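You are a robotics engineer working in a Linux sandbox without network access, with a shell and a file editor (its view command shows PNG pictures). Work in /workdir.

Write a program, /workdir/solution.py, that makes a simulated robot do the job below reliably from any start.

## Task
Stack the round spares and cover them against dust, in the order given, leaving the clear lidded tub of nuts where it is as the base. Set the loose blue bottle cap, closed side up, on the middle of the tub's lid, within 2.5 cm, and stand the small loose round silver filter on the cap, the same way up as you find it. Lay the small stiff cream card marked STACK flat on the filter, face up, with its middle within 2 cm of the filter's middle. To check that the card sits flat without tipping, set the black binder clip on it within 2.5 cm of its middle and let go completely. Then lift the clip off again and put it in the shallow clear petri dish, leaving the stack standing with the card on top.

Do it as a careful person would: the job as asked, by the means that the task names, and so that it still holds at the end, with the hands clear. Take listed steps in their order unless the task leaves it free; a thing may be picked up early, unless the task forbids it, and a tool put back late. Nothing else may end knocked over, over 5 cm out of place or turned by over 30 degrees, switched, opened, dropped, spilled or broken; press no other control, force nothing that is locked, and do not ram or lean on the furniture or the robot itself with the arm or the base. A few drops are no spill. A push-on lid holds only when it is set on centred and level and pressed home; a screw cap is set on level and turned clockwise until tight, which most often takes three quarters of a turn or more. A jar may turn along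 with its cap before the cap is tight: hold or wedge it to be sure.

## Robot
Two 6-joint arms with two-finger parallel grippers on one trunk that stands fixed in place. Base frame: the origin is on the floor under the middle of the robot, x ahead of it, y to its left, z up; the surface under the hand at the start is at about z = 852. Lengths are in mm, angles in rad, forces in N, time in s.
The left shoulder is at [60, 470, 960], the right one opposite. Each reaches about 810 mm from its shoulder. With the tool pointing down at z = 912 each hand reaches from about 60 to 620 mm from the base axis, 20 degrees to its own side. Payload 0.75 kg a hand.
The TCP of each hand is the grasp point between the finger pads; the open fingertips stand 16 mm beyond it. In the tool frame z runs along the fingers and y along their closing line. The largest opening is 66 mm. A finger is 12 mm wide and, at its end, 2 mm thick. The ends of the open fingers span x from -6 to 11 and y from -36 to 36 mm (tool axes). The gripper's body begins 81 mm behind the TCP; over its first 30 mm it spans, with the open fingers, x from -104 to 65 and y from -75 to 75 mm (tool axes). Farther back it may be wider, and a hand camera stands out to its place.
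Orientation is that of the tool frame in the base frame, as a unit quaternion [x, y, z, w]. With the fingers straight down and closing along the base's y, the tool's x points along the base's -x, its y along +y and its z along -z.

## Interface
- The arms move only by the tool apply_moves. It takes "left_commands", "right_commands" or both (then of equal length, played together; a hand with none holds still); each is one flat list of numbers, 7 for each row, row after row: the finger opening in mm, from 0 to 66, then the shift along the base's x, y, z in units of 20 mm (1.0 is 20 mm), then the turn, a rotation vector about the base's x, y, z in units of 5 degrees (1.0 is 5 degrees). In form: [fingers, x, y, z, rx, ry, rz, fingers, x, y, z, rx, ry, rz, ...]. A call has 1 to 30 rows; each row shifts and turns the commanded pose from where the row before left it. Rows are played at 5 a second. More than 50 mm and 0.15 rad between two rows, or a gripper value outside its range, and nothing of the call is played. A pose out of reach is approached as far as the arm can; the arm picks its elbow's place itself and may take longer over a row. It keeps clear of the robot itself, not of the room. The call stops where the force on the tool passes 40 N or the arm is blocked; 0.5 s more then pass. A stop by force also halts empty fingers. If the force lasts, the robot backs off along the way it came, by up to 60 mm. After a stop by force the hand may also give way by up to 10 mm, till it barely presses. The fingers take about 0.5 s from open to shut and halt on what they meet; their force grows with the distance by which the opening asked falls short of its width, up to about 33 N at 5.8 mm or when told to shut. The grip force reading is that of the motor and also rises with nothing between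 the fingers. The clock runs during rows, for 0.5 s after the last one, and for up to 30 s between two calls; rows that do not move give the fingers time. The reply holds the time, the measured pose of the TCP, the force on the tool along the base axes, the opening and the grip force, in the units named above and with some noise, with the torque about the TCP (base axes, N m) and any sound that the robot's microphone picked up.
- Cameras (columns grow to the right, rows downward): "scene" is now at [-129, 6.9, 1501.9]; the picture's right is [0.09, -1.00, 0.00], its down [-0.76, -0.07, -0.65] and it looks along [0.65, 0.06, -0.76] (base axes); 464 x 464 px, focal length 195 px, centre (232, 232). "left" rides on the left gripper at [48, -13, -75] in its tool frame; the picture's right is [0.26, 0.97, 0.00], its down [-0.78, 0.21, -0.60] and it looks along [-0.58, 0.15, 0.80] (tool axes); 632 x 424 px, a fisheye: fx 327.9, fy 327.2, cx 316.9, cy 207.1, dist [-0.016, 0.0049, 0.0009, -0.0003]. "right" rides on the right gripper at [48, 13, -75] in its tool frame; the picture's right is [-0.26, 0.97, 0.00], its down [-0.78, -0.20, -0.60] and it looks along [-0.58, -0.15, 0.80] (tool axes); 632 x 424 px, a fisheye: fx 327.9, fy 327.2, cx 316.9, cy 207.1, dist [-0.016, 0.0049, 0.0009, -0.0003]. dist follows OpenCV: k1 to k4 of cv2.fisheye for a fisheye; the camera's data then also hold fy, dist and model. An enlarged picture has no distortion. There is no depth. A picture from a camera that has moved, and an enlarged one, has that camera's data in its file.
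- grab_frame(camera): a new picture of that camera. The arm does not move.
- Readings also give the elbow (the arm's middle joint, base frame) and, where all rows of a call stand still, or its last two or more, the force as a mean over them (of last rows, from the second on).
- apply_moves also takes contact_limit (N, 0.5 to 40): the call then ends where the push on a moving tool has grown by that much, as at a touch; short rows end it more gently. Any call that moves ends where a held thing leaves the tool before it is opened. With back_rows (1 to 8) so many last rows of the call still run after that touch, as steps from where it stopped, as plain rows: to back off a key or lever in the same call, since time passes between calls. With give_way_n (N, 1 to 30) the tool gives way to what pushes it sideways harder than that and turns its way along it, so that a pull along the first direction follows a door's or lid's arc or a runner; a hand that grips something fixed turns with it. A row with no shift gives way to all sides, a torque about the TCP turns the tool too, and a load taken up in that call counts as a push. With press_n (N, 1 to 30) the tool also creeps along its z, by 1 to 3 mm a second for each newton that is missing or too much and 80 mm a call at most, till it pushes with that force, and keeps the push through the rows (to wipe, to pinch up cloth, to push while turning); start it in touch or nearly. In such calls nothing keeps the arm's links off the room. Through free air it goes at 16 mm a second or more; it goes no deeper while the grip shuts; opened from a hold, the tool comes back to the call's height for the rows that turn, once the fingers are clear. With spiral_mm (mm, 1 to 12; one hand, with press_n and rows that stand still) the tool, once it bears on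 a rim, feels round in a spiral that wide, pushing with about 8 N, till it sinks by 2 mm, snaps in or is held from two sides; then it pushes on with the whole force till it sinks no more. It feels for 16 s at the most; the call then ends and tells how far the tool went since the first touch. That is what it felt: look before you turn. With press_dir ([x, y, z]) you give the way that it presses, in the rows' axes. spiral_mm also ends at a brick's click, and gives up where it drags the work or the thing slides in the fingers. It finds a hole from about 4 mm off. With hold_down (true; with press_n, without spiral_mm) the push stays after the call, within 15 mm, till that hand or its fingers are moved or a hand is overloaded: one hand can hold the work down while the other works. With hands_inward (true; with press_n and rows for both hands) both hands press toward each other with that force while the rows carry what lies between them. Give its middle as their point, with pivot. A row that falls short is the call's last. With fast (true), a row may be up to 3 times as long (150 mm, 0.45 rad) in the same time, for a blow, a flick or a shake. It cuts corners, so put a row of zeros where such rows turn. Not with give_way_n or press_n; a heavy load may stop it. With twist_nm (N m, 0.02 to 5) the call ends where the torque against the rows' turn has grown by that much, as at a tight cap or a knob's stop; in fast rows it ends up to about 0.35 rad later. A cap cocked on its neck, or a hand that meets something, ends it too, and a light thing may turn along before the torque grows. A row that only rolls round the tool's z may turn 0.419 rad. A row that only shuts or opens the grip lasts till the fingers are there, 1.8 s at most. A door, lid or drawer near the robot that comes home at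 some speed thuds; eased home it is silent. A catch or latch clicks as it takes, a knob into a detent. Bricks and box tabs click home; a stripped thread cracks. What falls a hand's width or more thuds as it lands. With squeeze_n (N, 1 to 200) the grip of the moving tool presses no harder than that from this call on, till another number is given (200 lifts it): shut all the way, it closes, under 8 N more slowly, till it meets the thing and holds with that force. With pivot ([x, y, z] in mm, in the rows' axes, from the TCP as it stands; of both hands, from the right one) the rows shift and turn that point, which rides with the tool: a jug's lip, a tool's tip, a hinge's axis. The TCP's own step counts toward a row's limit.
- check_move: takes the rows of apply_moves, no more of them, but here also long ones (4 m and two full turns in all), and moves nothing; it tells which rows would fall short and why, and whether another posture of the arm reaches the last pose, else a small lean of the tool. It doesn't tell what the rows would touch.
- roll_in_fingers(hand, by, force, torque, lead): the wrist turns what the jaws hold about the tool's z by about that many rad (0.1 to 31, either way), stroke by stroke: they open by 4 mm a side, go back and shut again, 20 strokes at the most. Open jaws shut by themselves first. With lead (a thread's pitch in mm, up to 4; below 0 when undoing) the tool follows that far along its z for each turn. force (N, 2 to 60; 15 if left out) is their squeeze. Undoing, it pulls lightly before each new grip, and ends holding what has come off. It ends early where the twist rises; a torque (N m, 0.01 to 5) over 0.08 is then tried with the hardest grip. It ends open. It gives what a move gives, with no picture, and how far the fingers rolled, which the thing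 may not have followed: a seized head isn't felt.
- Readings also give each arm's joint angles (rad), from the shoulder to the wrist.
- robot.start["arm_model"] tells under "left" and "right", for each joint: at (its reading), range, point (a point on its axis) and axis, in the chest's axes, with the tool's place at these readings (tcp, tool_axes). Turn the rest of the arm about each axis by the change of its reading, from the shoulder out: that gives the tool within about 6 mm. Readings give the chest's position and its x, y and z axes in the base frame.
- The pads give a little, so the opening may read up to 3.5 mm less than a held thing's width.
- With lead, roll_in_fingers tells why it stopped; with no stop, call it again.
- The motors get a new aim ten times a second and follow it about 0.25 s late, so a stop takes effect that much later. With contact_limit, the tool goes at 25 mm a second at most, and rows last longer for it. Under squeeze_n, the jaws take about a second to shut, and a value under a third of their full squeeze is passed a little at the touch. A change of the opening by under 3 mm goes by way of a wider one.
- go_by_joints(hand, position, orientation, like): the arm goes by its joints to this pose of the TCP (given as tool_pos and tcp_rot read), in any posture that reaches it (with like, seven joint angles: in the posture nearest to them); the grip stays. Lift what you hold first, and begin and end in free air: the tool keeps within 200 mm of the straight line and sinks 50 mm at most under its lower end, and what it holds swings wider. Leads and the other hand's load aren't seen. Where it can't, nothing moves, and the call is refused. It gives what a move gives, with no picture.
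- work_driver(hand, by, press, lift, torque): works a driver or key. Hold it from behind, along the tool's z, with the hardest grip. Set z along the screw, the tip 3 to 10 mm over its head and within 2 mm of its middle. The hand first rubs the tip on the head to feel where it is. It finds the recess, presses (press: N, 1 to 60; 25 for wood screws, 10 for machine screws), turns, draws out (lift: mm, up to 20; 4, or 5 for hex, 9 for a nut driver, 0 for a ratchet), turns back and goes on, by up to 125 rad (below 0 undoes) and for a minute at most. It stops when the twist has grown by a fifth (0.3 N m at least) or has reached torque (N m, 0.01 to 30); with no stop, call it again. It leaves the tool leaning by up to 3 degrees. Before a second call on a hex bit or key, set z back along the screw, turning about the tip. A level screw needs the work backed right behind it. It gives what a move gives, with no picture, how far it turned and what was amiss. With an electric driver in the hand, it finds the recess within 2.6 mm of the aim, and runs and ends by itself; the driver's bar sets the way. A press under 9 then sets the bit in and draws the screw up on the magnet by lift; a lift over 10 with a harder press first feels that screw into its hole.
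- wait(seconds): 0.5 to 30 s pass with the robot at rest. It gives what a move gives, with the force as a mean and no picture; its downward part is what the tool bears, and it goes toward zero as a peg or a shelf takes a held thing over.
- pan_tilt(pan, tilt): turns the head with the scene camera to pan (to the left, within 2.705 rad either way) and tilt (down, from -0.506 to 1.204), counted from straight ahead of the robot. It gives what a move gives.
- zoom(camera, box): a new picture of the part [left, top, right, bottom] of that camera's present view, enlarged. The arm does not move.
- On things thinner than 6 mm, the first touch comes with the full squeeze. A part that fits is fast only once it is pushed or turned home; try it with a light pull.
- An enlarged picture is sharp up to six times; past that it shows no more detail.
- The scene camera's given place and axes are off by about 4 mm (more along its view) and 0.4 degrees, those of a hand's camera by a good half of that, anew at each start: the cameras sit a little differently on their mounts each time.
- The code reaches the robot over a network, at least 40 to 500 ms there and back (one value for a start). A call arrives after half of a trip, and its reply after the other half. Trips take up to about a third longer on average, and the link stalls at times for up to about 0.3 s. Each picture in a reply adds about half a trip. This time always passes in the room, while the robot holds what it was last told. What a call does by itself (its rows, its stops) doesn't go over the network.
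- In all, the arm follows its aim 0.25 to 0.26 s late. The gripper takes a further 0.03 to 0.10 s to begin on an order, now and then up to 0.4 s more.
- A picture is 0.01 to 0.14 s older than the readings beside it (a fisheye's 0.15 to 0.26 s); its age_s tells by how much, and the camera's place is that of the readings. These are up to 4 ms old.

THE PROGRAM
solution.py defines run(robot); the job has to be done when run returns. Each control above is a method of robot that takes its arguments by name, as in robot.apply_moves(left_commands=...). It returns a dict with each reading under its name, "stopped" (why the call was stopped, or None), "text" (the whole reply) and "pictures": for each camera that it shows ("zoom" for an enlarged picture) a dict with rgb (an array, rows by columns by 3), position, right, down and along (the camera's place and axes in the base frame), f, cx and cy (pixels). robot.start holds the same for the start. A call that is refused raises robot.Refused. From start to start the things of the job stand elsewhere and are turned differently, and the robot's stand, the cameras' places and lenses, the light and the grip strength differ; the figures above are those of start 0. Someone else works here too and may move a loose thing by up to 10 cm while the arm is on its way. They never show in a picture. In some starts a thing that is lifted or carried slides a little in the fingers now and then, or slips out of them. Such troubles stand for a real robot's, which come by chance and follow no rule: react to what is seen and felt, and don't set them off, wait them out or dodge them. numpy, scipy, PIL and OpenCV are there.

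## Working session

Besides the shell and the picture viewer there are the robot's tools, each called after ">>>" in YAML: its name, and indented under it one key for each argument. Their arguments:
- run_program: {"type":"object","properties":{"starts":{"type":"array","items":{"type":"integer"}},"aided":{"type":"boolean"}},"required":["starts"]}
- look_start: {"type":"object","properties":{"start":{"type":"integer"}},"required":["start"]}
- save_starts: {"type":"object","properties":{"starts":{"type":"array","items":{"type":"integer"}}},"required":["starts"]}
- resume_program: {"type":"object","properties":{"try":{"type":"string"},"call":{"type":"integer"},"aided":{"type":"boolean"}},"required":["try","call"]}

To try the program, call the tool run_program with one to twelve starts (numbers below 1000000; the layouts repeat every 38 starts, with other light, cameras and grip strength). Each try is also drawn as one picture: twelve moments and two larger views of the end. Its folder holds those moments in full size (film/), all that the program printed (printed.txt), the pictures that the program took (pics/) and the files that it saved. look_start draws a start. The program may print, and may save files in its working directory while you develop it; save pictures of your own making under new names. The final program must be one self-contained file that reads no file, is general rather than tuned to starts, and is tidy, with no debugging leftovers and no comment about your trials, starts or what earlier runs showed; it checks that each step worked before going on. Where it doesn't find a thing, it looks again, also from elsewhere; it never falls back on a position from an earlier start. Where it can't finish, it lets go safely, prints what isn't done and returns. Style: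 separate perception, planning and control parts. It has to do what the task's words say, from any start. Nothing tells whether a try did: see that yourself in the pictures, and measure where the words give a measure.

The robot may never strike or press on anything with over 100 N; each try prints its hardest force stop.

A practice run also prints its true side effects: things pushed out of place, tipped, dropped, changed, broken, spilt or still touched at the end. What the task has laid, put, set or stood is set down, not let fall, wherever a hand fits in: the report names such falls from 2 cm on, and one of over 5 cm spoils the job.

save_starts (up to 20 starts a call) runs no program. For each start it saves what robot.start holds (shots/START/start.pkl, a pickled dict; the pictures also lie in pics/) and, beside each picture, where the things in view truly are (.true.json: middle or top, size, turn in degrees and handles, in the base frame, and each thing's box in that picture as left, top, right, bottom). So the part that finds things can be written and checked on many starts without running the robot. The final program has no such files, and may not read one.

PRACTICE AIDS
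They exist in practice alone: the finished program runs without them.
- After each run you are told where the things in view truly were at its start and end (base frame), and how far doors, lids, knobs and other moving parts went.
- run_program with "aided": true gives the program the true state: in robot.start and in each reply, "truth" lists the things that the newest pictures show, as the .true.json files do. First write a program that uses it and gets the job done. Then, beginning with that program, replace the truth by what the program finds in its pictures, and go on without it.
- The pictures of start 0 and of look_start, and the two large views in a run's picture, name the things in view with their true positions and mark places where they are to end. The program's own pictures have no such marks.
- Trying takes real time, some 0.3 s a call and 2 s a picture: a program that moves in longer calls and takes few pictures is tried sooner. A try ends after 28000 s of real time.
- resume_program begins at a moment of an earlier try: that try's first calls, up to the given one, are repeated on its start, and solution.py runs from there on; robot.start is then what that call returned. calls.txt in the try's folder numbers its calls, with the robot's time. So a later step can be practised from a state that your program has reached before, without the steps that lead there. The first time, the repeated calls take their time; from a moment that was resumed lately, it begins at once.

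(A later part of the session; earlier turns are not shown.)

>>> run_program:
  starts: [101,102,103,104,105,106,107,109,110,111]
  aided: false

```text
start 101: the simulator could not run this start; take another

start 102: the program ran to its end; ended at 383 s after 232 calls; force stops 0; side effects: sample card was dropped, not set down; sample card doesn't lie flat; picture: runs/042_start102/film.png
truly, at the start (base frame, mm): cap middle [600.0, 250.0, 865.0], turned -90.0 degrees; tub lid middle [667.0, 120.0, 973.0], turned 95.0 degrees; spare filter middle [445.0, 288.0, 863.0], turned 107.0 degrees; sample card middle [420.0, -205.0, 918.0], turned -90.0 degrees; binder clip middle [490.0, -99.0, 858.0], turned -108.0 degrees; weighing dish top [411.0, 152.0, 856.0], turned -149.0 degrees; pump button middle [273.0, 747.0, 1042.0], slid to -0.0 (shut 0.0, open 2.0); right lid latch middle [297.0, 685.0, 978.0], turned to 90.0 degrees (shut 0.0, open 90.0); read key middle [293.0, 805.0, 1128.0], slid to -0.0 (shut 0.0, open 2.0); span key middle [293.0, 842.0, 1128.0], slid to -0.0 (shut 0.0, open 2.0); printer flap middle [272.0, 796.0, 985.0], turned to -0.0 degrees (shut 0.0, open 80.0); print button middle [275.0, 843.0, 1042.0], slid to -0.0 (shut 0.0, open 2.0); zero key middle [294.0, 880.0, 1128.0], slid to -0.0 (shut 0.0, open 2.0); ignite key middle [295.0, 917.0, 1128.0], slid to -0.0 (shut 0.0, open 2.0); power button middle [275.0, 813.0, 914.0], slid to -0.0 (shut 0.0, open 2.0); analyser lid middle [330.0, 932.0, 1181.0], turned to 183.5 degrees (shut 0.0, open 184.0)
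truly, at the end (base frame, mm): cap middle [655.0, 127.0, 987.0], turned -81.0 degrees; tub lid middle [665.0, 120.0, 973.0], turned 95.0 degrees; spare filter middle [655.0, 128.0, 1011.0], turned 86.0 degrees; sample card middle [825.0, 120.0, 857.0], turned -95.0 degrees; binder clip middle [751.0, -34.0, 861.0], turned -132.0 degrees; weighing dish top [411.0, 152.0, 856.0], turned -149.0 degrees; left toolbox latch middle [582.0, -389.0, 991.0], turned to -0.0 degrees (shut 0.0, open 100.0); box of nitrile gloves middle [420.0, -270.0, 885.0], turned -90.0 degrees; right lid latch middle [297.0, 685.0, 978.0], turned to 90.0 degrees (shut 0.0, open 90.0); mains adaptor middle [554.0, -436.0, 873.0], turned -90.0 degrees; petri dish middle [411.0, 152.0, 859.0], turned -149.0 degrees
truly, parts that move: pump button slides from 0 (shut) to 2 (open) mm: -0 at the start, -0 to -0 on the way, -0 at the end; right lid latch turns from 0 (shut) to 90 (open) degrees: 90 at the start, 90 to 90 on the way, 90 at the end; read key slides from 0 (shut) to 2 (open) mm: -0 at the start, -0 to -0 on the way, -0 at the end; span key slides from 0 (shut) to 2 (open) mm: -0 at the start, -0 to -0 on the way, -0 at the end; printer flap turns from 0 (shut) to 80 (open) degrees: -0 at the start, -0 to -0 on the way, -0 at the end; print button slides from 0 (shut) to 2 (open) mm: -0 at the start, -0 to -0 on the way, -0 at the end; zero key slides from 0 (shut) to 2 (open) mm: -0 at the start, -0 to -0 on the way, -0 at the end; ignite key slides from 0 (shut) to 2 (open) mm: -0 at the start, -0 to -0 on the way, -0 at the end
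Done: set the cap on the tub's lid (12 mm off the middle)
Done: stand the filter on the cap (2 mm off the middle)
Done: lay the card on the filter (3 mm off the middle)
Stopped: the card cannot be found
Not done: set the clip on the card and let go
Not done: put the clip in the dish
Not done: leave the stack standing with the card on top

start 103: the program ran to its end; ended at 431 s after 237 calls; force stops 0; side effects: none; picture: runs/042_start103/film.png
truly, at the start (base frame, mm): cap middle [600.0, 250.0, 865.0], turned -90.0 degrees; tub lid middle [661.0, 86.0, 973.0], turned -65.0 degrees; spare filter middle [487.0, 218.0, 863.0], turned -175.0 degrees; sample card middle [420.0, -205.0, 918.0], turned -90.0 degrees; binder clip middle [507.0, -60.0, 858.0], turned -82.0 degrees; weighing dish top [486.0, 39.0, 856.0], turned 141.0 degrees; pump button middle [273.0, 747.0, 1042.0], slid to -0.0 (shut 0.0, open 2.0); read key middle [293.0, 805.0, 1128.0], slid to -0.0 (shut 0.0, open 2.0); right lid latch middle [298.0, 685.0, 978.0], turned to 90.0 degrees (shut 0.0, open 90.0); span key middle [293.0, 842.0, 1128.0], slid to -0.0 (shut 0.0, open 2.0); print button middle [275.0, 843.0, 1042.0], slid to -0.0 (shut 0.0, open 2.0); zero key middle [294.0, 880.0, 1128.0], slid to -0.0 (shut 0.0, open 2.0); printer flap middle [272.0, 795.0, 985.0], turned to -0.0 degrees (shut 0.0, open 80.0); ignite key middle [295.0, 917.0, 1128.0], slid to -0.0 (shut 0.0, open 2.0); box of nitrile gloves middle [420.0, -270.0, 885.0], turned -90.0 degrees; analyser lid middle [330.0, 932.0, 1181.0], turned to 183.5 degrees (shut 0.0, open 184.0)
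truly, at the end (base frame, mm): cap middle [649.0, 95.0, 987.0], turned -84.0 degrees; tub lid middle [659.0, 88.0, 973.0], turned -64.0 degrees; spare filter middle [647.0, 96.0, 1011.0], turned 155.0 degrees; sample card middle [646.0, 98.0, 1023.0], turned -61.0 degrees; binder clip middle [482.0, 42.0, 862.0], turned -107.0 degrees; weighing dish top [486.0, 41.0, 856.0], turned 141.0 degrees; left toolbox latch middle [582.0, -389.0, 991.0], turned to -0.0 degrees (shut 0.0, open 100.0); box of nitrile gloves middle [420.0, -270.0, 885.0], turned -90.0 degrees; right lid latch middle [298.0, 685.0, 978.0], turned to 90.0 degrees (shut 0.0, open 90.0); mains adaptor middle [554.0, -436.0, 873.0], turned -90.0 degrees
truly, parts that move: pump button slides from 0 (shut) to 2 (open) mm: -0 at the start, -0 to -0 on the way, -0 at the end; read key slides from 0 (shut) to 2 (open) mm: -0 at the start, -0 to -0 on the way, -0 at the end; right lid latch turns from 0 (shut) to 90 (open) degrees: 90 at the start, 90 to 90 on the way, 90 at the end; span key slides from 0 (shut) to 2 (open) mm: -0 at the start, -0 to -0 on the way, -0 at the end; print button slides from 0 (shut) to 2 (open) mm: -0 at the start, -0 to -0 on the way, -0 at the end; zero key slides from 0 (shut) to 2 (open) mm: -0 at the start, -0 to -0 on the way, -0 at the end; printer flap turns from 0 (shut) to 80 (open) degrees: -0 at the start, -0 to -0 on the way, -0 at the end; ignite key slides from 0 (shut) to 2 (open) mm: -0 at the start, -0 to -0 on the way, -0 at the end
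Done: set the cap on the tub's lid (13 mm off the middle)
Done: stand the filter on the cap (2 mm off the middle)
Done: lay the card on the filter (3 mm off the middle)
Done: set the clip on the card and let go (4 mm off the middle)
Done: put the clip in the dish (5 mm off the middle)
Done: leave the stack standing with the card on top (3 mm off the middle)
The stack stands with the card on top, and the clip is in the dish.

start 104: the program ran to its end; ended at 482 s after 199 calls; force stops 0; side effects: none; picture: runs/042_start104/film.png
truly, at the start (base frame, mm): cap middle [550.0, 250.0, 865.0], turned -90.0 degrees; tub lid middle [600.0, 92.0, 973.0], turned -29.0 degrees; spare filter middle [475.0, 211.0, 863.0], turned 58.0 degrees; sample card middle [370.0, -205.0, 918.0], turned -90.0 degrees; binder clip middle [439.0, -58.0, 858.0], turned -113.0 degrees; weighing dish top [415.0, 111.0, 856.0], turned 50.0 degrees; petri dish middle [415.0, 111.0, 859.0], turned 50.0 degrees; clip jaw middle [439.0, -58.0, 864.0], turned to -0.0 degrees (shut 0.0, open 35.0); box of nitrile gloves middle [370.0, -270.0, 885.0], turned -90.0 degrees; mains connector middle [504.0, -61.0, 860.0], turned 0.0 degrees; tub of tube nuts middle [600.0, 92.0, 911.0], turned -29.0 degrees; tube nut middle [581.0, 90.0, 862.0], turned 40.0 degrees; tube nut middle [592.0, 109.0, 862.0], turned 17.0 degrees; tool drawer middle [393.0, 220.0, 719.0], slid to 0.0 (shut 0.0, open 360.0); result slip middle [497.0, -290.0, 852.0], its own corners [[472.0, -210.0, 852.0], [472.0, -370.0, 852.0], [522.0, -370.0, 853.0], [522.0, -210.0, 852.0]], 100% lying open; tube nut middle [617.0, 83.0, 862.0], turned -29.0 degrees
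truly, at the end (base frame, mm): cap middle [596.0, 93.0, 987.0], turned -85.0 degrees; tub lid middle [591.0, 100.0, 973.0], turned -30.0 degrees; spare filter middle [594.0, 95.0, 1011.0], turned 86.0 degrees; sample card middle [593.0, 96.0, 1023.0], turned -61.0 degrees; binder clip middle [403.0, 111.0, 862.0], turned -105.0 degrees; weighing dish top [415.0, 111.0, 856.0], turned 50.0 degrees; left toolbox latch middle [532.0, -389.0, 991.0], turned to -0.0 degrees (shut 0.0, open 100.0); box of nitrile gloves middle [370.0, -270.0, 885.0], turned -90.0 degrees; mains adaptor middle [504.0, -436.0, 873.0], turned -90.0 degrees; toolbox lid middle [629.0, -510.0, 1020.0], turned to -0.0 degrees (shut 0.0, open 105.0); right toolbox latch middle [542.0, -629.0, 991.0], turned to -0.0 degrees (shut 0.0, open 100.0); result slip middle [497.0, -290.0, 852.0], its own corners [[472.0, -210.0, 852.0], [472.0, -370.0, 852.0], [522.0, -370.0, 853.0], [522.0, -210.0, 852.0]], 100% lying open; toolbox handle middle [648.0, -509.0, 1033.0], turned to -0.0 degrees (shut 0.0, open 95.0)
truly, parts that move: clip jaw turns from 0 (shut) to 35 (open) degrees: -0 at the start, -0 to -0 on the way, -0 at the end; tool drawer slides from 0 (shut) to 360 (open) mm: 0 at the start, 0 to 0 on the way, 0 at the end; right lid latch turns from 0 (shut) to 90 (open) degrees: 90 at the start, 90 to 90 on the way, 90 at the end; toolbox lid turns from 0 (shut) to 105 (open) degrees: -0 at the start, -0 to -0 on the way, -0 at the end; toolbox handle turns from 0 (shut) to 95 (open) degrees: -0 at the start, -0 to -0 on the way, -0 at the end; right toolbox latch turns from 0 (shut) to 100 (open) degrees: -0 at the start, -0 to -0 on the way, -0 at the end; left toolbox latch turns from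 0 (shut) to 100 (open) degrees: -0 at the start, -0 to -0 on the way, -0 at the end
Done: set the cap on the tub's lid (3 mm off the middle)
Done: stand the filter on the cap (2 mm off the middle)
Done: lay the card on the filter (1 mm off the middle)
Done: set the clip on the card and let go (2 mm off the middle)
Done: put the clip in the dish (11 mm off the middle)
Done: leave the stack standing with the card on top (7 mm off the middle)
The stack stands with the card on top, and the clip is in the dish.

start 105: the program ran to its end; ended at 438 s after 231 calls; force stops 0; side effects: none; picture: runs/042_start105/film.png
truly, at the start (base frame, mm): cap middle [600.0, 250.0, 865.0], turned -90.0 degrees; tub lid middle [575.0, 80.0, 973.0], turned -98.0 degrees; spare filter middle [520.0, 207.0, 863.0], turned -65.0 degrees; sample card middle [420.0, -205.0, 918.0], turned -90.0 degrees; binder clip middle [481.0, -116.0, 858.0], turned -65.0 degrees; weighing dish top [430.0, 3.0, 856.0], turned 58.0 degrees; read key middle [292.0, 806.0, 1128.0], slid to -0.0 (shut 0.0, open 2.0); pump button middle [273.0, 748.0, 1042.0], slid to -0.0 (shut 0.0, open 2.0); span key middle [293.0, 843.0, 1128.0], slid to -0.0 (shut 0.0, open 2.0); right lid latch middle [296.0, 686.0, 978.0], turned to 90.0 degrees (shut 0.0, open 90.0); zero key middle [294.0, 880.0, 1128.0], slid to -0.0 (shut 0.0, open 2.0); print button middle [275.0, 844.0, 1042.0], slid to -0.0 (shut 0.0, open 2.0); printer flap middle [272.0, 796.0, 985.0], turned to -0.0 degrees (shut 0.0, open 80.0); ignite key middle [294.0, 918.0, 1128.0], slid to -0.0 (shut 0.0, open 2.0); box of nitrile gloves middle [420.0, -270.0, 885.0], turned -90.0 degrees; petri dish middle [430.0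, 3.0, 859.0], turned 58.0 degrees
truly, at the end (base frame, mm): cap middle [575.0, 79.0, 987.0], turned -98.0 degrees; tub lid middle [574.0, 81.0, 973.0], turned -98.0 degrees; spare filter middle [576.0, 81.0, 1011.0], turned -53.0 degrees; sample card middle [577.0, 82.0, 1023.0], turned -51.0 degrees; binder clip middle [425.0, 9.0, 862.0], turned -116.0 degrees; weighing dish top [432.0, 8.0, 856.0], turned 58.0 degrees; box of nitrile gloves middle [420.0, -270.0, 885.0], turned -90.0 degrees; left toolbox latch middle [582.0, -389.0, 991.0], turned to -0.0 degrees (shut 0.0, open 100.0); right lid latch middle [296.0, 686.0, 978.0], turned to 90.0 degrees (shut 0.0, open 90.0); mains adaptor middle [554.0, -436.0, 873.0], turned -90.0 degrees
truly, parts that move: read key slides from 0 (shut) to 2 (open) mm: -0 at the start, -0 to -0 on the way, -0 at the end; pump button slides from 0 (shut) to 2 (open) mm: -0 at the start, -0 to -0 on the way, -0 at the end; span key slides from 0 (shut) to 2 (open) mm: -0 at the start, -0 to -0 on the way, -0 at the end; right lid latch turns from 0 (shut) to 90 (open) degrees: 90 at the start, 90 to 90 on the way, 90 at the end; zero key slides from 0 (shut) to 2 (open) mm: -0 at the start, -0 to -0 on the way, -0 at the end; print button slides from 0 (shut) to 2 (open) mm: -0 at the start, -0 to -0 on the way, -0 at the end; printer flap turns from 0 (shut) to 80 (open) degrees: -0 at the start, -0 to -0 on the way, -0 at the end; ignite key slides from 0 (shut) to 2 (open) mm: -0 at the start, -0 to -0 on the way, -0 at the end
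Done: set the cap on the tub's lid (3 mm off the middle)
Done: stand the filter on the cap (2 mm off the middle)
Done: lay the card on the filter (2 mm off the middle)
Trouble: the clip is not where it was
Done: set the clip on the card and let go (5 mm off the middle)
Done: put the clip in the dish (7 mm off the middle)
Done: leave the stack standing with the card on top (2 mm off the middle)
The stack stands with the card on top, and the clip is in the dish.

start 106: the program ran to its end; ended at 443 s after 222 calls; force stops 0; side effects: none; picture: runs/042_start106/film.png
truly, at the start (base frame, mm): cap middle [600.0, 250.0, 865.0], turned -90.0 degrees; tub lid middle [551.0, 128.0, 973.0], turned 176.0 degrees; spare filter middle [486.0, 341.0, 863.0], turned -173.0 degrees; sample card middle [420.0, -205.0, 918.0], turned -90.0 degrees; binder clip middle [428.0, -121.0, 858.0], turned -36.0 degrees; weighing dish top [315.0, 214.0, 856.0], turned -166.0 degrees; petri dish middle [315.0, 214.0, 859.0], turned -166.0 degrees; clip jaw middle [428.0, -120.0, 864.0], turned to -0.0 degrees (shut 0.0, open 35.0); tub of tube nuts middle [551.0, 128.0, 911.0], turned 176.0 degrees; box of nitrile gloves middle [420.0, -270.0, 885.0], turned -90.0 degrees; tube nut middle [546.0, 146.0, 862.0], turned -92.0 degrees; tube nut middle [544.0, 110.0, 862.0], turned -161.0 degrees; tube nut middle [567.0, 138.0, 862.0], turned -115.0 degrees; tube nut middle [566.0, 116.0, 862.0], turned -138.0 degrees; mains connector middle [554.0, -61.0, 860.0], turned 0.0 degrees; tool drawer middle [443.0, 220.0, 719.0], slid to 0.0 (shut 0.0, open 360.0)
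truly, at the end (base frame, mm): cap middle [551.0, 127.0, 987.0], turned -89.0 degrees; tub lid middle [547.0, 132.0, 973.0], turned 177.0 degrees; spare filter middle [550.0, 131.0, 1011.0], turned -165.0 degrees; sample card middle [546.0, 130.0, 1023.0], turned -60.0 degrees; binder clip middle [315.0, 216.0, 862.0], turned -163.0 degrees; weighing dish top [315.0, 214.0, 856.0], turned -166.0 degrees; left toolbox latch middle [582.0, -389.0, 991.0], turned to -0.0 degrees (shut 0.0, open 100.0); box of nitrile gloves middle [420.0, -270.0, 885.0], turned -90.0 degrees; right lid latch middle [298.0, 685.0, 978.0], turned to 90.0 degrees (shut 0.0, open 90.0); clip jaw middle [315.0, 215.0, 868.0], turned to -0.0 degrees (shut 0.0, open 35.0); petri dish middle [315.0, 214.0, 859.0], turned -166.0 degrees; mains adaptor middle [554.0, -436.0, 873.0], turned -90.0 degrees
truly, parts that move: clip jaw turns from 0 (shut) to 35 (open) degrees: -0 at the start, -0 to -0 on the way, -0 at the end; tool drawer slides from 0 (shut) to 360 (open) mm: 0 at the start, 0 to 0 on the way, 0 at the end; right lid latch turns from 0 (shut) to 90 (open) degrees: 90 at the start, 90 to 90 on the way, 90 at the end; toolbox lid turns from 0 (shut) to 105 (open) degrees: -0 at the start, -0 to -0 on the way, -0 at the end; toolbox handle turns from 0 (shut) to 95 (open) degrees: -0 at the start, -0 to -0 on the way, -0 at the end; right toolbox latch turns from 0 (shut) to 100 (open) degrees: -0 at the start, -0 to -0 on the way, -0 at the end; left toolbox latch turns from 0 (shut) to 100 (open) degrees: -0 at the start, -0 to -0 on the way, -0 at the end
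Done: set the cap on the tub's lid (3 mm off the middle)
Done: stand the filter on the cap (4 mm off the middle)
Done: lay the card on the filter (5 mm off the middle)
Done: set the clip on the card and let go (5 mm off the middle)
Done: put the clip in the dish (1 mm off the middle)
Done: leave the stack standing with the card on top (4 mm off the middle)
The stack stands with the card on top, and the clip is in the dish.

start 107: the program ran to its end; ended at 497 s after 232 calls; force stops 0; side effects: none; picture: runs/042_start107/film.png
truly, at the start (base frame, mm): cap middle [600.0, 300.0, 865.0], turned -90.0 degrees; tub lid middle [581.0, 132.0, 973.0], turned 101.0 degrees; spare filter middle [520.0, 400.0, 863.0], turned -38.0 degrees; sample card middle [420.0, -155.0, 918.0], turned -90.0 degrees; weighing dish top [358.0, 168.0, 856.0], turned 63.0 degrees; right lid latch middle [298.0, 735.0, 978.0], turned to 90.0 degrees (shut 0.0, open 90.0); printer flap middle [273.0, 845.0, 985.0], turned to 0.0 degrees (shut 0.0, open 80.0); power button middle [275.0, 863.0, 914.0], slid to -0.0 (shut 0.0, open 2.0); box of nitrile gloves middle [420.0, -220.0, 885.0], turned -90.0 degrees; analyser lid middle [330.0, 982.0, 1181.0], turned to 183.5 degrees (shut 0.0, open 184.0); petri dish middle [358.0, 168.0, 859.0], turned 63.0 degrees; clip jaw middle [535.0, -129.0, 864.0], turned to -0.0 degrees (shut 0.0, open 35.0); heater switch middle [297.0, 1032.0, 1134.0], turned to -11.0 degrees (shut -11.0, open 11.0); dust cap middle [271.0, 996.0, 916.0], turned -91.0 degrees; mains connector middle [554.0, -11.0, 860.0], turned 0.0 degrees; right fuse cap middle [273.0, 1034.0, 915.0], turned -91.0 degrees
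truly, at the end (base frame, mm): cap middle [578.0, 134.0, 987.0], turned -91.0 degrees; tub lid middle [574.0, 137.0, 973.0], turned 100.0 degrees; spare filter middle [577.0, 134.0, 1011.0], turned -32.0 degrees; sample card middle [573.0, 133.0, 1023.0], turned -68.0 degrees; binder clip middle [355.0, 170.0, 862.0], turned -172.0 degrees; weighing dish top [354.0, 167.0, 856.0], turned 63.0 degrees; left toolbox latch middle [582.0, -339.0, 991.0], turned to -0.0 degrees (shut 0.0, open 100.0); box of nitrile gloves middle [420.0, -220.0, 885.0], turned -90.0 degrees; clip jaw middle [355.0, 169.0, 868.0], turned to -0.0 degrees (shut 0.0, open 35.0); right lid latch middle [298.0, 735.0, 978.0], turned to 90.0 degrees (shut 0.0, open 90.0); petri dish middle [354.0, 167.0, 859.0], turned 63.0 degrees; right toolbox latch middle [592.0, -579.0, 991.0], turned to -0.0 degrees (shut 0.0, open 100.0); mains adaptor middle [554.0, -386.0, 873.0], turned -90.0 degrees
truly, parts that move: right lid latch turns from 0 (shut) to 90 (open) degrees: 90 at the start, 90 to 90 on the way, 90 at the end; printer flap turns from 0 (shut) to 80 (open) degrees: 0 at the start, 0 to 0 on the way, 0 at the end; power button slides from 0 (shut) to 2 (open) mm: -0 at the start, -0 to -0 on the way, -0 at the end; analyser lid turns from 0 (shut) to 184 (open) degrees: 183.5 at the start, 183.5 to 183.5 on the way, 183.5 at the end; clip jaw turns from 0 (shut) to 35 (open) degrees: -0 at the start, -0 to -0 on the way, -0 at the end; heater switch turns from -11 (shut) to 11 (open) degrees: -11 at the start, -11 to -11 on the way, -11 at the end; left toolbox latch turns from 0 (shut) to 100 (open) degrees: -0 at the start, -0 to -0 on the way, -0 at the end; toolbox lid turns from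 0 (shut) to 105 (open) degrees: -0 at the start, -0 to -0 on the way, -0 at the end
Done: set the cap on the tub's lid (3 mm off the middle)
Done: stand the filter on the cap (2 mm off the middle)
Done: lay the card on the filter (3 mm off the middle)
Done: set the clip on the card and let go (4 mm off the middle)
Done: put the clip in the dish (4 mm off the middle)
Done: leave the stack standing with the card on top (7 mm off the middle)
The stack stands with the card on top, and the clip is in the dish.

start 109: the program ran to its end; ended at 516 s after 227 calls; force stops 0; side effects: none; picture: runs/042_start109/film.png
truly, at the start (base frame, mm): cap middle [650.0, 300.0, 865.0], turned -90.0 degrees; tub lid middle [661.0, 153.0, 973.0], turned -80.0 degrees; spare filter middle [388.0, 259.0, 863.0], turned 64.0 degrees; sample card middle [470.0, -155.0, 918.0], turned -90.0 degrees; binder clip middle [499.0, -22.0, 858.0], turned 129.0 degrees; weighing dish top [378.0, 83.0, 856.0], turned 3.0 degrees; right lid latch middle [348.0, 735.0, 978.0], turned to 90.0 degrees (shut 0.0, open 90.0); printer flap middle [323.0, 845.0, 985.0], turned to 0.0 degrees (shut 0.0, open 80.0); print button middle [325.0, 892.0, 1042.0], slid to -0.0 (shut 0.0, open 2.0); box of nitrile gloves middle [470.0, -220.0, 885.0], turned -90.0 degrees; petri dish middle [378.0, 83.0, 859.0], turned 3.0 degrees; clip jaw middle [498.0, -22.0, 864.0], turned to -0.0 degrees (shut 0.0, open 35.0); analyser lid middle [380.0, 982.0, 1181.0], turned to 183.5 degrees (shut 0.0, open 184.0); heater switch middle [347.0, 1032.0, 1134.0], turned to -11.0 degrees (shut -11.0, open 11.0); dust cap middle [321.0, 996.0, 916.0], turned -91.0 degrees; right fuse cap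 middle [323.0, 1034.0, 915.0], turned -91.0 degrees
truly, at the end (base frame, mm): cap middle [663.0, 152.0, 987.0], turned -91.0 degrees; tub lid middle [660.0, 153.0, 973.0], turned -80.0 degrees; spare filter middle [663.0, 152.0, 1011.0], turned 92.0 degrees; sample card middle [664.0, 153.0, 1023.0], turned -59.0 degrees; binder clip middle [379.0, 76.0, 862.0], turned 76.0 degrees; weighing dish top [375.0, 76.0, 856.0], turned 3.0 degrees; box of nitrile gloves middle [470.0, -220.0, 885.0], turned -90.0 degrees; left toolbox latch middle [632.0, -339.0, 991.0], turned to -0.0 degrees (shut 0.0, open 100.0); right lid latch middle [348.0, 735.0, 978.0], turned to 90.0 degrees (shut 0.0, open 90.0)
truly, parts that move: right lid latch turns from 0 (shut) to 90 (open) degrees: 90 at the start, 90 to 90 on the way, 90 at the end; printer flap turns from 0 (shut) to 80 (open) degrees: 0 at the start, 0 to 0 on the way, 0 at the end; print button slides from 0 (shut) to 2 (open) mm: -0 at the start, -0 to -0 on the way, -0 at the end; clip jaw turns from 0 (shut) to 35 (open) degrees: -0 at the start, -0 to -0 on the way, -0 at the end; analyser lid turns from 0 (shut) to 184 (open) degrees: 183.5 at the start, 183.5 to 183.5 on the way, 183.5 at the end; heater switch turns from -11 (shut) to 11 (open) degrees: -11 at the start, -11 to -11 on the way, -11 at the end; left toolbox latch turns from 0 (shut) to 100 (open) degrees: -0 at the start, -0 to -0 on the way, -0 at the end; toolbox lid turns from 0 (shut) to 105 (open) degrees: -0 at the start, -0 to -0 on the way, -0 at the end
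Done: set the cap on the tub's lid (5 mm off the middle)
Done: stand the filter on the cap (1 mm off the middle)
Done: lay the card on the filter (1 mm off the middle)
Done: set the clip on the card and let go (5 mm off the middle)
Done: put the clip in the dish (6 mm off the middle)
Done: leave the stack standing with the card on top (1 mm off the middle)
The stack stands with the card on top, and the clip is in the dish.

start 110: the program ran to its end; ended at 385 s after 209 calls; force stops 0; side effects: none; picture: runs/042_start110/film.png
truly, at the start (base frame, mm): cap middle [600.0, 300.0, 865.0], turned -90.0 degrees; tub lid middle [642.0, 197.0, 973.0], turned -81.0 degrees; spare filter middle [370.0, 334.0, 863.0], turned 4.0 degrees; sample card middle [420.0, -155.0, 918.0], turned -90.0 degrees; binder clip middle [426.0, -52.0, 858.0], turned 159.0 degrees; weighing dish top [484.0, 87.0, 856.0], turned -27.0 degrees; clip jaw middle [426.0, -52.0, 864.0], turned to -0.0 degrees (shut 0.0, open 35.0); box of nitrile gloves middle [420.0, -220.0, 885.0], turned -90.0 degrees; petri dish middle [484.0, 87.0, 859.0], turned -27.0 degrees; mains connector middle [554.0, -11.0, 860.0], turned 0.0 degrees; tub of tube nuts middle [642.0, 197.0, 911.0], turned -81.0 degrees; tube nut middle [625.0, 188.0, 862.0], turned 11.0 degrees; tube nut middle [628.0, 210.0, 862.0], turned -12.0 degrees; tool drawer middle [443.0, 270.0, 719.0], slid to 0.0 (shut 0.0, open 360.0); tube nut middle [661.0, 194.0, 862.0], turned -58.0 degrees; result slip middle [547.0, -240.0, 852.0], its own corners [[522.0, -160.0, 852.0], [522.0, -320.0, 852.0], [572.0, -320.0, 853.0], [572.0, -160.0, 852.0]], 100% lying open
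truly, at the end (base frame, mm): cap middle [637.0, 200.0, 987.0], turned -75.0 degrees; tub lid middle [639.0, 199.0, 973.0], turned -81.0 degrees; spare filter middle [636.0, 201.0, 1011.0], turned -10.0 degrees; sample card middle [632.0, 201.0, 1023.0], turned -59.0 degrees; binder clip middle [483.0, 90.0, 862.0], turned -164.0 degrees; weighing dish top [484.0, 87.0, 856.0], turned -27.0 degrees; left toolbox latch middle [582.0, -339.0, 991.0], turned to -0.0 degrees (shut 0.0, open 100.0); box of nitrile gloves middle [420.0, -220.0, 885.0], turned -90.0 degrees; right lid latch middle [298.0, 735.0, 978.0], turned to 90.0 degrees (shut 0.0, open 90.0); right toolbox latch middle [592.0, -579.0, 991.0], turned to -0.0 degrees (shut 0.0, open 100.0)
truly, parts that move: clip jaw turns from 0 (shut) to 35 (open) degrees: -0 at the start, -0 to -0 on the way, -0 at the end; tool drawer slides from 0 (shut) to 360 (open) mm: 0 at the start, 0 to 0 on the way, 0 at the end; right lid latch turns from 0 (shut) to 90 (open) degrees: 90 at the start, 90 to 90 on the way, 90 at the end; toolbox lid turns from 0 (shut) to 105 (open) degrees: -0 at the start, -0 to -0 on the way, -0 at the end; toolbox handle turns from 0 (shut) to 95 (open) degrees: -0 at the start, -0 to -0 on the way, -0 at the end; right toolbox latch turns from 0 (shut) to 100 (open) degrees: -0 at the start, -0 to -0 on the way, -0 at the end; left toolbox latch turns from 0 (shut) to 100 (open) degrees: -0 at the start, -0 to -0 on the way, -0 at the end
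Done: set the cap on the tub's lid (4 mm off the middle)
Done: stand the filter on the cap (1 mm off the middle)
Done: lay the card on the filter (3 mm off the middle)
Done: set the clip on the card and let go (3 mm off the middle)
Done: put the clip in the dish (4 mm off the middle)
Done: leave the stack standing with the card on top (5 mm off the middle)
The stack stands with the card on top, and the clip is in the dish.

start 111: the program ran to its end; ended at 426 s after 221 calls; force stops 0; side effects: none; picture: runs/042_start111/film.png
truly, at the start (base frame, mm): cap middle [550.0, 200.0, 865.0], turned -90.0 degrees; tub lid middle [578.0, 91.0, 973.0], turned 174.0 degrees; spare filter middle [431.0, 178.0, 863.0], turned 174.0 degrees; sample card middle [370.0, -255.0, 918.0], turned -90.0 degrees; binder clip middle [421.0, -141.0, 858.0], turned 95.0 degrees; weighing dish top [323.0, -45.0, 856.0], turned 114.0 degrees; petri dish middle [323.0, -45.0, 859.0], turned 114.0 degrees; clip jaw middle [421.0, -141.0, 864.0], turned to -0.0 degrees (shut 0.0, open 35.0); box of nitrile gloves middle [370.0, -320.0, 885.0], turned -90.0 degrees; mains connector middle [504.0, -111.0, 860.0], turned 0.0 degrees; tub of tube nuts middle [578.0, 91.0, 911.0], turned 174.0 degrees; tool drawer middle [393.0, 170.0, 719.0], slid to 0.0 (shut 0.0, open 360.0); result slip middle [497.0, -340.0, 852.0], its own corners [[472.0, -260.0, 852.0], [472.0, -420.0, 852.0], [522.0, -420.0, 853.0], [522.0, -260.0, 852.0]], 100% lying open; left toolbox latch middle [532.0, -439.0, 991.0], turned to -0.0 degrees (shut 0.0, open 100.0); pen middle [537.0, -350.0, 857.0], turned -90.0 degrees; calibration record middle [612.0, -147.0, 852.0], its own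 corners [[538.0, -42.0, 852.0], [538.0, -252.0, 852.0], [686.0, -252.0, 852.0], [686.0, -42.0, 853.0]], 100% lying open
truly, at the end (base frame, mm): cap middle [579.0, 92.0, 987.0], turned -77.0 degrees; tub lid middle [574.0, 95.0, 973.0], turned 174.0 degrees; spare filter middle [578.0, 91.0, 1011.0], turned 151.0 degrees; sample card middle [576.0, 90.0, 1023.0], turned -51.0 degrees; binder clip middle [323.0, -44.0, 862.0], turned 173.0 degrees; weighing dish top [323.0, -45.0, 856.0], turned 114.0 degrees; left toolbox latch middle [532.0, -439.0, 991.0], turned to -0.0 degrees (shut 0.0, open 100.0); box of nitrile gloves middle [370.0, -320.0, 885.0], turned -90.0 degrees; right lid latch middle [248.0, 635.0, 978.0], turned to 90.0 degrees (shut 0.0, open 90.0); tube cap middle [588.0, 468.0, 953.0], turned -90.0 degrees; mains adaptor middle [504.0, -486.0, 873.0], turned -90.0 degrees; result slip middle [497.0, -340.0, 852.0], its own corners [[472.0, -260.0, 852.0], [472.0, -420.0, 852.0], [522.0, -420.0, 853.0], [522.0, -260.0, 852.0]], 100% lying open; tube cap middle [588.0, 510.0, 953.0], turned -90.0 degrees; toolbox lid middle [629.0, -560.0, 1020.0], turned to -0.0 degrees (shut 0.0, open 105.0); pen middle [537.0, -350.0, 857.0], turned -90.0 degrees; printer flap middle [222.0, 745.0, 985.0], turned to 0.0 degrees (shut 0.0, open 80.0)
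truly, parts that move: clip jaw turns from 0 (shut) to 35 (open) degrees: -0 at the start, -0 to -0 on the way, -0 at the end; tool drawer slides from 0 (shut) to 360 (open) mm: 0 at the start, 0 to 0 on the way, 0 at the end; left toolbox latch turns from 0 (shut) to 100 (open) degrees: -0 at the start, -0 to -0 on the way, -0 at the end; right lid latch turns from 0 (shut) to 90 (open) degrees: 90 at the start, 90 to 90 on the way, 90 at the end; toolbox lid turns from 0 (shut) to 105 (open) degrees: -0 at the start, -0 to -0 on the way, -0 at the end; toolbox handle turns from 0 (shut) to 95 (open) degrees: -0 at the start, -0 to -0 on the way, -0 at the end; printer flap turns from 0 (shut) to 80 (open) degrees: 0 at the start, 0 to 0 on the way, 0 at the end
Done: set the cap on the tub's lid (4 mm off the middle)
Done: stand the filter on the cap (0 mm off the middle)
Done: lay the card on the filter (2 mm off the middle)
Done: set the clip on the card and let go (6 mm off the middle)
Done: put the clip in the dish (1 mm off the middle)
Done: leave the stack standing with the card on top (3 mm off the middle)
The stack stands with the card on top, and the clip is in the dish.
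```

```bash
cd /workdir; ls runs/042_start102/ runs/042_start102/film | head -40; cat runs/042_start102/printed.txt | head -30; wc -l runs/042_start102/calls.txt; wc -l src/*
```

```text
runs/042_start102/:
calls.txt
film
film.png
pics
printed.txt
solution.py

runs/042_start102/film:
00_0s.png
01_16s.png
02_44s.png
03_67s.png
04_85s.png
05_116s.png
06_144s.png
07_187s.png
08_225s.png
09_266s.png
10_334s.png
11_383s.png
Done: set the cap on the tub's lid (12 mm off the middle)
Done: stand the filter on the cap (2 mm off the middle)
Done: lay the card on the filter (3 mm off the middle)
Stopped: the card cannot be found
Not done: set the clip on the card and let go
Not done: put the clip in the dish
Not done: leave the stack standing with the card on top
232 runs/042_start102/calls.txt
    39 src/00_header.py
   254 src/10_geometry.py
   200 src/20_calibration.py
   400 src/30_shapes.py
    99 src/40_eyes.py
   402 src/50_planning.py
   280 src/60_control.py
   174 src/70_scout.py
   120 src/80_handler.py
   198 src/90_job.py
  2166 total
```

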